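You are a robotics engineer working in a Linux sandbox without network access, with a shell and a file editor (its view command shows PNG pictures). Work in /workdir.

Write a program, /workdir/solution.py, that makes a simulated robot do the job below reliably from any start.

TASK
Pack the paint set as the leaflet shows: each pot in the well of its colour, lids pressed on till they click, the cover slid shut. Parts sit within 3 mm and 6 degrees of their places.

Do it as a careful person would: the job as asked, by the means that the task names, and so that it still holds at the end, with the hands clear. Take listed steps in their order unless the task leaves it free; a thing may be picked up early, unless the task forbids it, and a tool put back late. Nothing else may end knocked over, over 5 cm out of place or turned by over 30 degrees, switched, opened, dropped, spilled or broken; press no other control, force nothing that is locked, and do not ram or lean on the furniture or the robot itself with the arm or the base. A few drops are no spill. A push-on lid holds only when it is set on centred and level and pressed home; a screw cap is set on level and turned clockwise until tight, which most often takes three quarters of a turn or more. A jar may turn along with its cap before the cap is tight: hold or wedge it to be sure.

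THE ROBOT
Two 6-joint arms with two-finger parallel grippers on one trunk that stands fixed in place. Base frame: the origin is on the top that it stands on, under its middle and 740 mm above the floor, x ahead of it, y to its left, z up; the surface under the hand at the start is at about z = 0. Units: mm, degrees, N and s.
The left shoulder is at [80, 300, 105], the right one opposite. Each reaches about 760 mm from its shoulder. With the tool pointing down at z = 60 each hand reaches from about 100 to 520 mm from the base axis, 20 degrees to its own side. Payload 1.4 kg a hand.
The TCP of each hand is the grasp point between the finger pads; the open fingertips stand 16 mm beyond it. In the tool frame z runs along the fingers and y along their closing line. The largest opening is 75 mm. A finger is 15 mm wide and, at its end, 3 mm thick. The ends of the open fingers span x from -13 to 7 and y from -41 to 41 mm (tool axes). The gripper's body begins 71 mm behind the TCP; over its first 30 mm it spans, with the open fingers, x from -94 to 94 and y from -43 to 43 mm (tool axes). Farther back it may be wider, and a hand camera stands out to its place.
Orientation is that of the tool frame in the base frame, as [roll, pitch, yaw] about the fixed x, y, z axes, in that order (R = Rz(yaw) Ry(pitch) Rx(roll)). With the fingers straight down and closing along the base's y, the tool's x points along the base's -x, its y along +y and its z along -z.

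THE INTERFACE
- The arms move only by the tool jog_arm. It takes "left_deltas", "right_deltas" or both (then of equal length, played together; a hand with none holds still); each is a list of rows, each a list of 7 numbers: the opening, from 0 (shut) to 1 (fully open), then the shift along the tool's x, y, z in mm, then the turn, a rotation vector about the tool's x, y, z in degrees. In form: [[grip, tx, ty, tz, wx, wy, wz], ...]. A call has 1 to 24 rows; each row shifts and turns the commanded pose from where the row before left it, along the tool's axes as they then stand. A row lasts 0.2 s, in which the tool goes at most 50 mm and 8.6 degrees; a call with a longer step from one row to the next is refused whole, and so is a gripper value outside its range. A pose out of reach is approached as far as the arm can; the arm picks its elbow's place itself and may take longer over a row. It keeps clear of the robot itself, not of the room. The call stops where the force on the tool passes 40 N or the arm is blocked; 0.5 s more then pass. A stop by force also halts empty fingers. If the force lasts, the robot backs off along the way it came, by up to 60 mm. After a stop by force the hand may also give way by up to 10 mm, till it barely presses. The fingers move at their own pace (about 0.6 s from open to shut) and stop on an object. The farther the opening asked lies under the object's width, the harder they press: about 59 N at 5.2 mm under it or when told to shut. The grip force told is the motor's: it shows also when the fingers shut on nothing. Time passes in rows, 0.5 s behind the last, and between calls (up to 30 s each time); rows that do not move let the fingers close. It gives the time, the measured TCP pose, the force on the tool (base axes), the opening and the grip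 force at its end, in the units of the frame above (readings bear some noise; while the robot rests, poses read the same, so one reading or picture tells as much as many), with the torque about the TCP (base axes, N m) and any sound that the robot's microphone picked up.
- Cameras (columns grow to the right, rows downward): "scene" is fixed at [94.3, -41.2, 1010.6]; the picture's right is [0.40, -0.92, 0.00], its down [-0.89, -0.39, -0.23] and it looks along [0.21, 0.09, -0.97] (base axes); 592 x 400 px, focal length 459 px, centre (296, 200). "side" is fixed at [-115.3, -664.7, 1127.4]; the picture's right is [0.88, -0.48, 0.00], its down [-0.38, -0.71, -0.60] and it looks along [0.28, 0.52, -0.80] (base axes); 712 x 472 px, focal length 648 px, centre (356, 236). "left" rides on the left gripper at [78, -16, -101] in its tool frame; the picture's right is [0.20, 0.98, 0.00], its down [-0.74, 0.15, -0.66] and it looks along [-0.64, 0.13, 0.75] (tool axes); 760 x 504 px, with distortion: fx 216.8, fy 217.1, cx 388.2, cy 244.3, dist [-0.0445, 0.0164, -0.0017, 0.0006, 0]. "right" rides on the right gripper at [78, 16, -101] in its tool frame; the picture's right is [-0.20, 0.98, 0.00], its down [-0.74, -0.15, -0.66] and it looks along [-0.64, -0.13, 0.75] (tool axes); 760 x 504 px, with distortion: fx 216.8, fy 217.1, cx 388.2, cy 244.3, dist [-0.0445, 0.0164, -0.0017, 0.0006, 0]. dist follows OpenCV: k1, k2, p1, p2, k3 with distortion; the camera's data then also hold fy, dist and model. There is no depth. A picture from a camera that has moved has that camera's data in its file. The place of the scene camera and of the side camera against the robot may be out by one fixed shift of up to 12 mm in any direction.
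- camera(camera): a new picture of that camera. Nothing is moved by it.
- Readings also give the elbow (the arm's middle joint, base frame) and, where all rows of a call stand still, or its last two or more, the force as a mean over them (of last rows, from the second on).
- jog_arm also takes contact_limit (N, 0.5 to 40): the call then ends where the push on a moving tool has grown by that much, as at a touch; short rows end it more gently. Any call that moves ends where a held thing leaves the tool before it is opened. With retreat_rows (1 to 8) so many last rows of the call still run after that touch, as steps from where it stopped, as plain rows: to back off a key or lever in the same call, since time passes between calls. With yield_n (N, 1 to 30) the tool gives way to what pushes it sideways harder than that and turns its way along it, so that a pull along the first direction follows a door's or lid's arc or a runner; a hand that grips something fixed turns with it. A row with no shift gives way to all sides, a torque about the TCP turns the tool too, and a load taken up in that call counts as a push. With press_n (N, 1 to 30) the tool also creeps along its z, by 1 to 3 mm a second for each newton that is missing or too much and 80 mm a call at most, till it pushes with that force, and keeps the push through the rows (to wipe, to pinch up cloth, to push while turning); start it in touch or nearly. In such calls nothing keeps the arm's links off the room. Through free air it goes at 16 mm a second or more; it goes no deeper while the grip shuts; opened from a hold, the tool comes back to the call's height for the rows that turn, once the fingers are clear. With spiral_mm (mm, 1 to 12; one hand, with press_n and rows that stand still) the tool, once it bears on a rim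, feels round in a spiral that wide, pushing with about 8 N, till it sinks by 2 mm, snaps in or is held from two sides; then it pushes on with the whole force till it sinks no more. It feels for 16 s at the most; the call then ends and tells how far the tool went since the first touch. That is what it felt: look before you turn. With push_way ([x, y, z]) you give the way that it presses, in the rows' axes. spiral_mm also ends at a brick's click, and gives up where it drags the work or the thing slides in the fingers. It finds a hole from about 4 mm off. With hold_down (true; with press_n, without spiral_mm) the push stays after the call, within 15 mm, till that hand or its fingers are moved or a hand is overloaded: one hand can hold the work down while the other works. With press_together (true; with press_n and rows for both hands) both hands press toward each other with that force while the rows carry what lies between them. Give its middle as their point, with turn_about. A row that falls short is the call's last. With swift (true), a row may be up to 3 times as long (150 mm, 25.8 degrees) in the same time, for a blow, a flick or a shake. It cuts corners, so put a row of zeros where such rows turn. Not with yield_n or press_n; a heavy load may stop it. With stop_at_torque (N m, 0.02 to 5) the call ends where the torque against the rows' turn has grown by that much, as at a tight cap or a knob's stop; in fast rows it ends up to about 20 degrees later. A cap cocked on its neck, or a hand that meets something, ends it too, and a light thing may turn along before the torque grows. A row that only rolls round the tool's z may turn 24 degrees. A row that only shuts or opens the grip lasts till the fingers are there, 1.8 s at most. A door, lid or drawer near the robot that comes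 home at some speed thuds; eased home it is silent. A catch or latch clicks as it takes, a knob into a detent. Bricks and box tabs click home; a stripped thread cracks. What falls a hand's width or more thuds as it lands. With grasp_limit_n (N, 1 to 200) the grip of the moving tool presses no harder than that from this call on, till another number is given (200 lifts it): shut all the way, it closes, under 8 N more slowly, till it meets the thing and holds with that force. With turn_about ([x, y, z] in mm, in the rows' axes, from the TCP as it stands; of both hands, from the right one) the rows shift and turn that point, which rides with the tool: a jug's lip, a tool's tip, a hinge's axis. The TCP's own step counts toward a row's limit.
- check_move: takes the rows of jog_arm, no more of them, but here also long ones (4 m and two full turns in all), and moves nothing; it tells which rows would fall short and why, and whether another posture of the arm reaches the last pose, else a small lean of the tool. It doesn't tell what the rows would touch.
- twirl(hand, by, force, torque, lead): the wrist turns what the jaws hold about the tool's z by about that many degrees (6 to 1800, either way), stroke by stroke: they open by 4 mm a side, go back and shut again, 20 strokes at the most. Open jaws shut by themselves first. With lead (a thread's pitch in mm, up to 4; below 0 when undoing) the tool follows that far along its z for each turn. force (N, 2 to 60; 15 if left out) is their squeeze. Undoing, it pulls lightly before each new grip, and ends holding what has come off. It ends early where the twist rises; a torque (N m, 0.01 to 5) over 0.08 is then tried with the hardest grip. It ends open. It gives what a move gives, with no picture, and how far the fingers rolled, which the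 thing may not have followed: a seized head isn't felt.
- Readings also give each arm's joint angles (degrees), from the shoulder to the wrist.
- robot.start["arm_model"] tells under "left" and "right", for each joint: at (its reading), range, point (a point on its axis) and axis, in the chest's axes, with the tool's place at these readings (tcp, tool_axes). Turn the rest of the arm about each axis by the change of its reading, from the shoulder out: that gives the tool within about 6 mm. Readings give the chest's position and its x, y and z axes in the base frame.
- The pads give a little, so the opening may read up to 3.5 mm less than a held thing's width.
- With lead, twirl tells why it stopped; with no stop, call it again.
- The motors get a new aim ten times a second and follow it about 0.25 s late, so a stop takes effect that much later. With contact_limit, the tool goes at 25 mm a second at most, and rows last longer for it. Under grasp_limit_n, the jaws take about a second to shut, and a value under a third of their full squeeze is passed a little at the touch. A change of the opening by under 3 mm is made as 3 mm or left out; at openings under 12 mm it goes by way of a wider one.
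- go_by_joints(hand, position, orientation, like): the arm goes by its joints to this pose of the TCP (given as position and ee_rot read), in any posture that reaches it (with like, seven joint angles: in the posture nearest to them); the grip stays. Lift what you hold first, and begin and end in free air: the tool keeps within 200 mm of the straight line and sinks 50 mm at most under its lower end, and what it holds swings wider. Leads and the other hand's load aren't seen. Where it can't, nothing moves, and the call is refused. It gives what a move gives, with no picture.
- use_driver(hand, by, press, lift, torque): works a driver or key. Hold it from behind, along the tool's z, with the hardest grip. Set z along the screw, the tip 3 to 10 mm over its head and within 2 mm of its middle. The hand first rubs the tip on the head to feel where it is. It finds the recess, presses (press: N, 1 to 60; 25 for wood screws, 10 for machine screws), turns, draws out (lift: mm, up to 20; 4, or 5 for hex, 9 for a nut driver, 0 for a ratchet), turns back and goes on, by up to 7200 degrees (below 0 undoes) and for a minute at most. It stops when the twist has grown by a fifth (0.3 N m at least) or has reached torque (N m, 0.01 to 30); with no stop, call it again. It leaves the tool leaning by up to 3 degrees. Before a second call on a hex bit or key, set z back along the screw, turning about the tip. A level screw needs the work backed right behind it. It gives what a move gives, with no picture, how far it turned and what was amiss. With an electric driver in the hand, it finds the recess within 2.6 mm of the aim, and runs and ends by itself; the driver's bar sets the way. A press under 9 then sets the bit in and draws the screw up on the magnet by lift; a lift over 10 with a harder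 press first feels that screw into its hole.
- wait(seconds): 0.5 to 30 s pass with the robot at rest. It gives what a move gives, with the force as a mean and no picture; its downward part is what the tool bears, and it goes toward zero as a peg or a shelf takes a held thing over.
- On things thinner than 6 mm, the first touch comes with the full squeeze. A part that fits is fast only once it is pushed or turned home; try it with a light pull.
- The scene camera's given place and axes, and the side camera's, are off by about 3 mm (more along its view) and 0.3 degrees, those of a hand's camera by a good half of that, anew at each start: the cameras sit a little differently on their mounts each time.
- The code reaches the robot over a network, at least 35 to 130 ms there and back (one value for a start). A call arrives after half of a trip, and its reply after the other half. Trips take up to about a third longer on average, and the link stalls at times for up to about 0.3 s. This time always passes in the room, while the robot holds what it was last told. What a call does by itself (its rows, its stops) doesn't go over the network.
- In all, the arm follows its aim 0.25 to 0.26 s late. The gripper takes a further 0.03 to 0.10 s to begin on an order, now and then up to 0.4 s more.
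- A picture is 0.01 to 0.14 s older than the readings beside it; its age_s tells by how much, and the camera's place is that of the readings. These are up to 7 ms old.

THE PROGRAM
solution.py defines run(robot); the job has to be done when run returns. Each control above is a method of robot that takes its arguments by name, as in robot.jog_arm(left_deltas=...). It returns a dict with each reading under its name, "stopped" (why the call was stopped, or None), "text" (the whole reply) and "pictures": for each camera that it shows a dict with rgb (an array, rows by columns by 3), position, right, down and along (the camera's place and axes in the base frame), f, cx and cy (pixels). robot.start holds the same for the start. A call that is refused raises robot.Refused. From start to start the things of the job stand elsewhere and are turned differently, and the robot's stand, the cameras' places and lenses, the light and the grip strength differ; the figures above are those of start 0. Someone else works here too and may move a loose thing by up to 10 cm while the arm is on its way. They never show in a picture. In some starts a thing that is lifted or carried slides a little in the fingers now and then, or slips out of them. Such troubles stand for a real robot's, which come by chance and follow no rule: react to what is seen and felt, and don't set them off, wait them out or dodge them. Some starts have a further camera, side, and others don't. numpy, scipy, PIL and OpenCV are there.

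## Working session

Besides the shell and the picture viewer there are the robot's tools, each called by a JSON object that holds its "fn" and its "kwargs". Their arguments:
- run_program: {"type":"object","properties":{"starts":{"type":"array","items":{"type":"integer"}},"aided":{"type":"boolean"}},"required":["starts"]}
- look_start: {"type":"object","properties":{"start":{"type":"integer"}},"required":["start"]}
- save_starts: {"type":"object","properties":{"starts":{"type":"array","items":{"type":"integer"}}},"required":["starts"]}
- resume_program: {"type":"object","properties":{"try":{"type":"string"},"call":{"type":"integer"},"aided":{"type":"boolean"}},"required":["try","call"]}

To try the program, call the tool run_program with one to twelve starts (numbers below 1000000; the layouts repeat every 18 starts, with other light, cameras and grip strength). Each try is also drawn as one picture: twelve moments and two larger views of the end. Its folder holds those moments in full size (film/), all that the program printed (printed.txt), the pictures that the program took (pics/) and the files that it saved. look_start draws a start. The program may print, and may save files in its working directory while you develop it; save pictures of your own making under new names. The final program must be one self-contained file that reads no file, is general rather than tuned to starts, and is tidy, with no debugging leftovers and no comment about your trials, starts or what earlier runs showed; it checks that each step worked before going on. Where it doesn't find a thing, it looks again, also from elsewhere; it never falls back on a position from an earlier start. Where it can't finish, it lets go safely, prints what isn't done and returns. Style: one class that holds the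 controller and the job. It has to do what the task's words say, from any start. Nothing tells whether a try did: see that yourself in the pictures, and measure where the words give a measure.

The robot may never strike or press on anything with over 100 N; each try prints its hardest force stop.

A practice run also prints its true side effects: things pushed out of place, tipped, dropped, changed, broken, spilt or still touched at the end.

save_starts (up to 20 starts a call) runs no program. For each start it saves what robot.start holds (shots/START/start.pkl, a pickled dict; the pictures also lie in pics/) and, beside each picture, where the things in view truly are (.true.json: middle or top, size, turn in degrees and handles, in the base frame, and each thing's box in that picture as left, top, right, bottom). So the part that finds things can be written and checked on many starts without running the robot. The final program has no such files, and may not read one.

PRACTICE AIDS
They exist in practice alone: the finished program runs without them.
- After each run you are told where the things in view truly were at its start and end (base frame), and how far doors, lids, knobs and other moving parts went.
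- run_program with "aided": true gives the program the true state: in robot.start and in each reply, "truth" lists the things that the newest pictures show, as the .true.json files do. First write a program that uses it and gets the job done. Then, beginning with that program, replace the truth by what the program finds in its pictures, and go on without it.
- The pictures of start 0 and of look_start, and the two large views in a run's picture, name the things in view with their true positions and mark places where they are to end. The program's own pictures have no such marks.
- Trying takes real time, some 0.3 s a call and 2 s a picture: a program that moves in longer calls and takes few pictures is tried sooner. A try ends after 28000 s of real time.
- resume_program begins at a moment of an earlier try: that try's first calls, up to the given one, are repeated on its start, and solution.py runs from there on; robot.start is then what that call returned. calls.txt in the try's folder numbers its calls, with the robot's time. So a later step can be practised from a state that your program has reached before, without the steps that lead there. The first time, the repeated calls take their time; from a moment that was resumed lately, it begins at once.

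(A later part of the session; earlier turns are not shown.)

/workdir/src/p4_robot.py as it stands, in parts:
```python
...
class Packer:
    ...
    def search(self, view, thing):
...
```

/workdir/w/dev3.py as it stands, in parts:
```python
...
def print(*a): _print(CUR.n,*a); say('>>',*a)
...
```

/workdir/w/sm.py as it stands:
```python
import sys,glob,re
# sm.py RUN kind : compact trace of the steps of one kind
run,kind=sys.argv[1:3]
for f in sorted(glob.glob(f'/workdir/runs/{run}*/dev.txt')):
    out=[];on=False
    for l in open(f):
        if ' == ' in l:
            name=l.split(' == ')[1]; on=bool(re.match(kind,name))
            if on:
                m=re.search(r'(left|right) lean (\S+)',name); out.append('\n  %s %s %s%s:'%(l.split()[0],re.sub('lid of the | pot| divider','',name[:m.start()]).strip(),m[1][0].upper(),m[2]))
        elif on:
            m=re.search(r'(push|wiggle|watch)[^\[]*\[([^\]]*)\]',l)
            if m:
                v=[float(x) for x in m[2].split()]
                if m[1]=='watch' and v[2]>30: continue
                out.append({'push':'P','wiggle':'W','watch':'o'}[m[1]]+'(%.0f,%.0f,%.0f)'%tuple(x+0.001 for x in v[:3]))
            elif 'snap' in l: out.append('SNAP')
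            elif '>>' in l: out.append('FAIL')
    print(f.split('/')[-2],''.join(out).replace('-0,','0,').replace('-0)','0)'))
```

View /workdir/w/m.png

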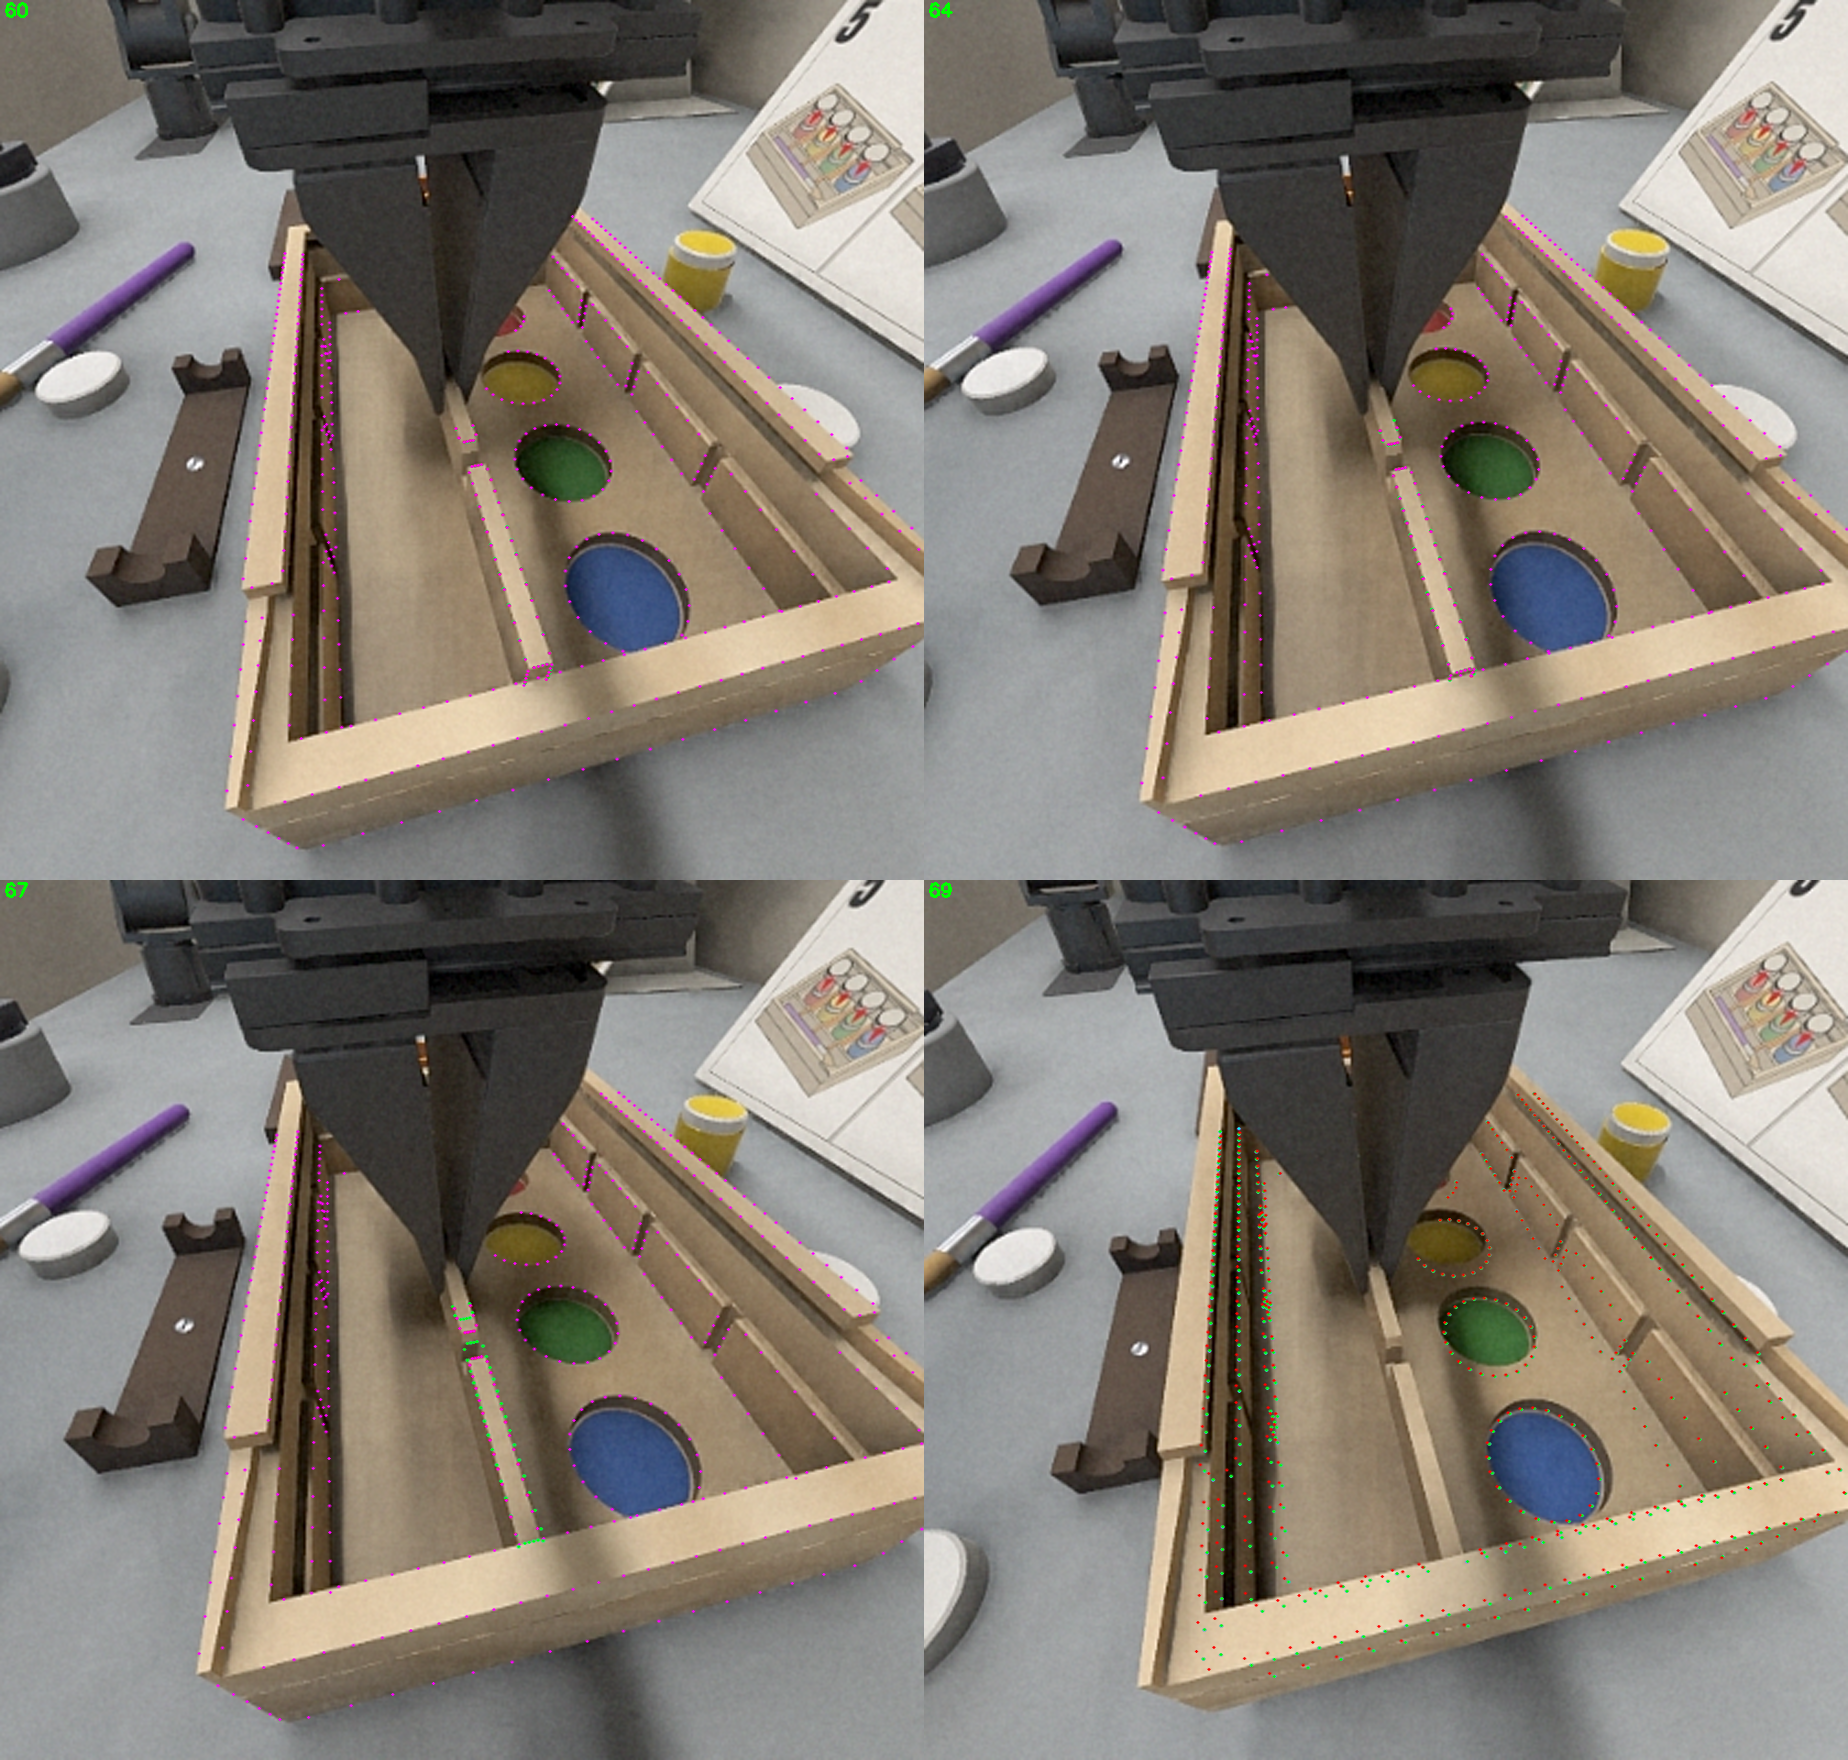

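```bash
cd /workdir; python w/sm.py 04 'long' | paste - - | sed 's/o([^)]*,2[4-9]) *//' | cut -c1-250; python w/sm.py 03[78] 'long' | paste - - | cut -c1-250
```

```text
040_start120 	  31 long L6:P(-1,0,18)o(0,-1,18)W(0,1,14)o(0,0,13)P(1,-1,-1)o(0,0,0)
040_start121 	  59 long L12:P(1,1,19)o(0,1,20)W(1,1,19)o(0,1,19)W(1,0,14)o(1,0,13)P(0,-1,0)o(1,0,0)
040_start122 	  45 long R12:P(0,1,19)o(0,1,20)W(1,1,15)o(2,0,15)P(1,0,0)o(1,0,0)
040_start123 	  40 long L12:P(0,0,14)o(0,0,14)P(0,0,0)o(0,0,0)
040_start126 	  31 long L6:P(0,0,18)o(0,-1,19)W(-1,1,15)o(1,0,14)P(1,0,-2)o(0,0,-1)
040_start127 	  38 long L30:
  58 long L30:P(2,0,18)o(1,1,18)W(-1,1,10)o(1,0,9)P(1,-1,0)o(1,0,0)	040_start128 
  108 long L12:	  131 long L12:P(0,0,15)o(0,0,15)P(0,-1,0)o(-1,0,-1)
040_start129 	  46 long L12:P(0,0,19)o(0,0,19)W(1,0,18)o(1,0,17)W(1,1,14)o(0,0,14)P(0,-1,-1)o(0,0,0)
040_start130 	  47 long L12:P(0,0,18)o(0,0,18)W(1,1,12)o(0,0,10)P(-1,0,-2)o(0,0,-1)
040_start131 	  86 long L12:P(0,-1,19)o(0,-1,18)W(1,1,14)o(0,0,13)P(1,-1,-1)o(1,0,-1)
040_start132 	  45 long R12:P(0,2,19)o(0,3,19)W(0,2,19)o(0,2,19)W(0,2,19)o(0,2,19)W(0,2,19)o(0,3,19)P(0,-1,28)o(0,-2,28)P(0,0,12)o(0,0,12)P(0,0,0)o(0,0,-1)
040_start133 	  31 long R6:P(0,0,13)o(0,-1,13)P(0,0,-2)o(0,0,-1)
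041_start134 	  45 long L12:
  65 long L18:P(0,-1,14)o(0,0,14)P(1,-1,-1)o(1,0,-1)	041_start135 
  59 long L12:	  79 long L12:P(1,1,18)o(0,1,17)W(0,2,13)o(0,0,12)P(1,1,-2)o(0,0,0)
041_start136 	  38 long L18:
  58 long L12:P(0,-1,18)o(0,-1,19)W(-1,1,13)o(0,0,13)P(1,-1,-1)o(0,0,-1)	041_start137 
  94 long L18:	  114 long L18:P(0,-1,19)o(1,0,18)W(0,0,13)o(1,1,12)P(0,-1,-1)o(0,0,-1)
041_start138 	  31 long L6:P(1,-1,18)o(0,-1,19)W(0,1,14)o(0,0,14)P(0,0,-1)o(0,0,-1)
041_start139 	  31 long L6:P(0,0,18)o(0,1,18)W(-1,1,14)o(0,0,13)P(0,0,-1)o(0,0,-1)
041_start140 	  45 long R12:P(0,0,18)o(0,0,18)W(0,1,17)o(0,0,17)W(0,2,16)o(-1,1,16)P(0,1,12)W(0,1,7)o(3,1,8)P(3,4,25)FAIL
  177 long R12:FAIL	  183 long R24:FAIL
041_start141 	  31 long L12:P(-1,1,19)o(0,2,19)W(0,1,18)o(0,1,18)W(1,0,13)o(0,0,13)P(-1,0,-1)o(0,0,-1)
041_start142 	  31 long L12:
  51 long L12:P(0,-1,14)o(0,0,14)P(0,0,-1)o(0,0,-1)	041_start143 
  108 long R6:P(-1,1,19)o(0,2,20)W(0,0,14)o(-1,0,14)P(0,0,0)o(0,0,0)	041_start144 
  31 long L6:P(0,1,15)o(0,0,15)P(0,0,-1)o(0,0,-1)	041_start146 
  57 long L18:	  79 long L18:P(-1,-1,15)o(0,0,16)P(0,0,1)o(0,0,0)
037_start100 	  47 long L18:
  67 long L12:o(0,0,26)P(-1,-1,18)o(-1,-1,17)P(-1,-1,16)W(-1,-1,16)o(-1,-1,17)P(1,1,34)P(1,0,12)o(-1,0,10)P(0,0,-3)o(1,0,-1)	037_start101 
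  31 long L18:	  51 long L18:o(1,1,28)P(-1,-1,19)o(1,-1,18)W(2,0,18)o(2,0,19)W(2,0,18)o(2,0,18)W(1,3,19)o(2,2,18)P(1,1,26)o(1,0,25)P(1,-1,17)o(2,0,17)W(0,0,12)o(1,0,13)P(1,0,-1)o(1,0,-1)
037_start105 	  31 long L12:o(0,2,27)P(0,1,19)o(0,1,19)W(1,2,19)o(0,0,19)W(-1,1,14)o(0,0,13)P(-1,0,-1)o(0,0,-1)
037_start106 	  45 long L12:
  65 long L12:o(0,0,27)P(-1,1,15)o(0,0,15)P(0,0,-1)o(0,0,-1)	037_start108 
  31 long L6:o(-1,-1,27)P(-1,1,16)o(-1,0,16)P(-1,0,15)W(-1,0,-2)o(-1,1,-2)	037_start125 
  61 long R6:o(0,0,28)P(-1,0,19)o(-1,0,20)W(0,0,14)o(0,0,13)P(-1,0,1)o(0,0,0)	037_start94 
  47 long L12:o(0,-1,27)P(0,1,19)o(0,2,19)W(0,0,14)o(0,0,12)P(0,1,-2)o(0,0,-1)	037_start95 
  88 long L12:o(1,-1,27)P(0,-1,19)o(0,-1,18)W(0,0,14)o(0,0,14)P(1,-1,-1)o(0,0,-1)	037_start96 
  36 long R12:o(0,-1,26)P(0,1,19)o(0,2,19)W(1,2,19)o(0,1,19)W(0,2,19)o(0,2,19)W(-1,2,19)o(0,2,19)P(0,0,30)o(0,0,29)P(0,1,19)o(1,2,19)W(1,2,19)o(1,2,19)W(1,2,19)o(1,2,19)W(0,2,19)o(0,2,19)P(0,-1,29)o(1,-1,28)P(0,2,18)o(0,3,19)W(1,2,19)o(1,2,19)W(1,2,1
037_start97 	  31 long R6:o(0,-1,27)P(0,0,17)o(0,-1,17)W(-1,0,16)o(0,-1,16)P(0,-1,-2)o(0,0,-1)
037_start98 	  31 long L12:
  51 long L18:o(0,-2,27)P(0,-1,18)o(1,-1,18)W(0,0,13)o(0,0,13)P(1,-1,-1)o(0,0,-1)	037_start99 
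  31 long L12:	  51 long L12:o(0,0,26)P(0,0,19)o(0,-1,18)W(0,0,14)o(0,0,13)P(0,0,-1)o(0,0,-1)
038_start109 	  29 long R30:o(1,0,28)P(1,2,19)o(1,2,19)W(1,-1,19)o(1,-1,18)W(0,-1,16)o(0,0,16)P(2,1,-1)o(0,0,0)
038_start110 	  109 long L12:
  132 long L12:o(0,-1,26)P(1,-1,18)o(0,-1,19)W(0,1,13)o(0,0,13)P(1,0,-1)o(0,0,-1)	038_start111 
  46 long L12:o(0,0,28)P(0,0,19)o(1,-1,18)W(1,2,17)o(0,1,18)W(1,1,12)o(0,0,11)P(0,-1,-1)o(0,0,-1)	038_start112 
  47 long L12:o(1,0,27)P(0,1,19)o(0,1,19)W(1,1,19)o(0,1,18)W(1,1,11)o(0,0,10)P(-1,0,-1)o(0,0,-1)	038_start113 
  88 long L12:o(1,-1,27)P(0,-2,19)o(0,-2,19)W(1,2,19)o(1,2,19)W(2,3,19)o(1,3,19)W(1,4,19)o(1,5,19)P(1,2,29)o(0,2,28)P(0,0,19)o(0,1,19)W(0,1,18)o(0,1,18)W(0,2,18)o(1,1,18)W(0,1,14)o(0,0,14)P(1,-1,-1)o(0,0,-1)	038_start114 
  45 long R12:o(0,2,26)P(-1,-2,19)o(0,-2,19)W(-1,-2,19)o(0,-2,20)W(0,-2,19)o(0,-2,20)W(1,-1,19)o(0,-1,19)P(0,2,29)o(0,3,28)P(0,0,13)o(0,0,13)P(-1,0,0)o(0,0,0)	038_start115 
  31 long R6:o(0,-1,27)P(-1,0,13)o(1,0,13)P(0,0,-2)o(0,0,-1)	038_start116 
  31 long L12:	  51 long L18:o(1,-1,28)P(1,-1,14)o(1,0,14)P(1,0,-1)o(1,0,-1)
038_start117 	  40 long L12:
  60 long L12:o(1,0,27)P(0,0,18)o(1,0,18)W(0,0,13)o(0,0,13)P(0,-1,-1)o(0,0,-1)	038_start118 
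  47 long L18:	  67 long L12:o(0,1,27)P(0,0,19)o(1,-1,19)W(-1,1,13)o(1,0,13)P(0,0,-1)o(0,0,-1)
038_start119 	  94 long L18:
  114 long L18:o(1,0,27)P(0,-1,13)o(-1,-1,13)P(0,-1,1)o(1,0,2)	038_start124 
  31 long L12:	  51 long L12:o(0,1,26)P(0,0,13)o(0,0,13)P(0,0,-1)o(0,0,-1)
```

```bash
cd /workdir; cat > w/dv1.py <<'EOF'
import glob,re,sys,numpy as np
rows=[]
for f in sorted(sum([glob.glob(f'/workdir/runs/{a}*/dev.txt') for a in sys.argv[1:]],[])):
    kind=None; seq=[]
    for l in open(f):
        if ' == ' in l:
            name=l.split(' == ')[1]; kind='L' if name.startswith('long') else 'S' if name.startswith('short') else None; seq=[]; rows.append((f.split('/')[-2],kind,seq))
        elif kind:
            m=re.search(r'(push|wiggle|watch)[^\[]*\[([^\]]*)\](?: F \[([^\]]*)\])?',l)
            if m: seq.append((m[1],[float(x) for x in m[2].split()],float(m[3].split(',')[2]) if m[3] else None,'(3, 3' in l))
for K in 'LS':
    dec=[]
    for run,kind,seq in rows:
        if kind!=K: continue
        for a,b,c,d in zip(seq,seq[1:],seq[2:],seq[3:]+[None]):
            if b[0]=='watch' and c[0]=='push' and b[1][2]<17.5 and a[0] in('push','wiggle') and not a[3] and b[1][2]>9 and c[1][2]<b[1][2]: dec.append((b[1][2],a[1][2],a[2],c[1][2],c[2],a[0][0],run,d and d[3] and d[1][2]))
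    dec.sort(); print(K,len(dec)); A=np.array([d[:5] for d in dec])
    print(' z quantiles',np.percentile(A[:,0],[0,10,50,90,97,100]),' F',np.percentile(A[:,2],[0,10,50,90,97,100]))
    for d in dec:
        if d[0]>14.6 or d[3]>1: print('  ',d)
EOF
python w/dv1.py 02[6-9] 03 04
```

```text
L 75
 z quantiles [ 9.1  11.82 13.3  15.82 16.4  16.8 ]  F [-2.9   -1.72   0.3    2.3    4.124  6.3  ]
   (14.8, 15.0, 0.8, -0.8, 4.5, 'w', '034_start103', False)
   (15.1, 14.6, 2.5, -0.8, 6.2, 'p', '037_start106', False)
   (15.2, 14.8, 1.9, -0.3, 5.7, 'p', '040_start128', False)
   (15.7, 15.6, -0.7, -0.4, 7.6, 'w', '034_start104', False)
   (15.9, 16.3, 2.5, 12.4, 18.6, 'w', '041_start140', 7.0)
   (16.0, 15.4, 2.3, 0.5, 5.2, 'p', '041_start146', False)
   (16.0, 15.9, 1.1, -1.2, 3.4, 'w', '038_start109', False)
   (16.1, 15.7, 4.3, 14.5, 15.5, 'p', '037_start108', -2.1)
   (16.4, 15.5, 3.4, 13.3, 12.2, 'p', '028_start75', -1.1)
   (16.4, 16.3, 1.7, -1.7, 8.7, 'w', '037_start97', False)
   (16.7, 18.0, 5.8, -2.1, 4.4, 'p', '028_start77', False)
   (16.8, 17.8, 6.3, 15.9, 11.0, 'p', '037_start100', 15.8)
S 215
 z quantiles [ 9.3  11.2  13.3  14.66 15.8  16.3 ]  F [-2.9  -1.06  0.4   2.26  2.8   3.6 ]
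   (14.7, 13.9, 3.0, 0.6, 8.2, 'p', '038_start115', False)
   (14.7, 14.2, -0.7, -0.8, 7.2, 'w', '034_start104', False)
   (14.7, 14.5, 0.5, -1.4, 5.1, 'w', '034_start91', False)
   (14.7, 15.0, 1.6, -1.7, 4.7, 'p', '028_start83', False)
   (14.8, 14.0, -0.5, -1.0, 5.0, 'w', '041_start143', False)
   (14.8, 14.7, 0.0, -0.5, 5.5, 'w', '041_start146', False)
   (14.8, 14.7, 2.5, -1.4, 5.2, 'p', '040_start127', False)
   (14.8, 14.9, 0.6, -1.4, 4.3, 'w', '037_start106', False)
   (14.9, 14.4, -1.7, -1.0, 6.9, 'w', '032_start86', False)
   (15.2, 14.7, 2.1, 0.5, 4.9, 'p', '038_start109', False)
   (15.2, 15.1, 0.4, 0.1, 4.9, 'p', '038_start124', False)
   (15.3, 14.2, 3.6, 0.7, 5.2, 'p', '037_start94', False)
   (15.4, 15.1, 2.6, -0.9, 5.7, 'p', '032_start88', False)
   (15.6, 15.3, 1.9, -1.1, 5.3, 'p', '038_start109', False)
   (15.8, 15.4, 2.2, -0.1, 6.1, 'p', '028_start74', False)
   (15.8, 15.8, 1.9, -0.9, 5.4, 'p', '034_start91', False)
   (15.9, 16.1, -1.2, -0.8, 3.4, 'w', '040_start130', False)
   (15.9, 16.1, 2.6, -1.0, 4.0, 'p', '038_start114', False)
   (16.1, 15.5, -0.1, -0.4, 4.1, 'p', '037_start94', False)
   (16.1, 15.8, -0.4, -0.0, 4.8, 'w', '038_start112', False)
   (16.1, 15.9, -1.4, -0.3, 4.0, 'w', '040_start130', False)
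   (16.3, 16.4, 0.4, -0.3, 6.5, 'w', '040_start132', False)
```

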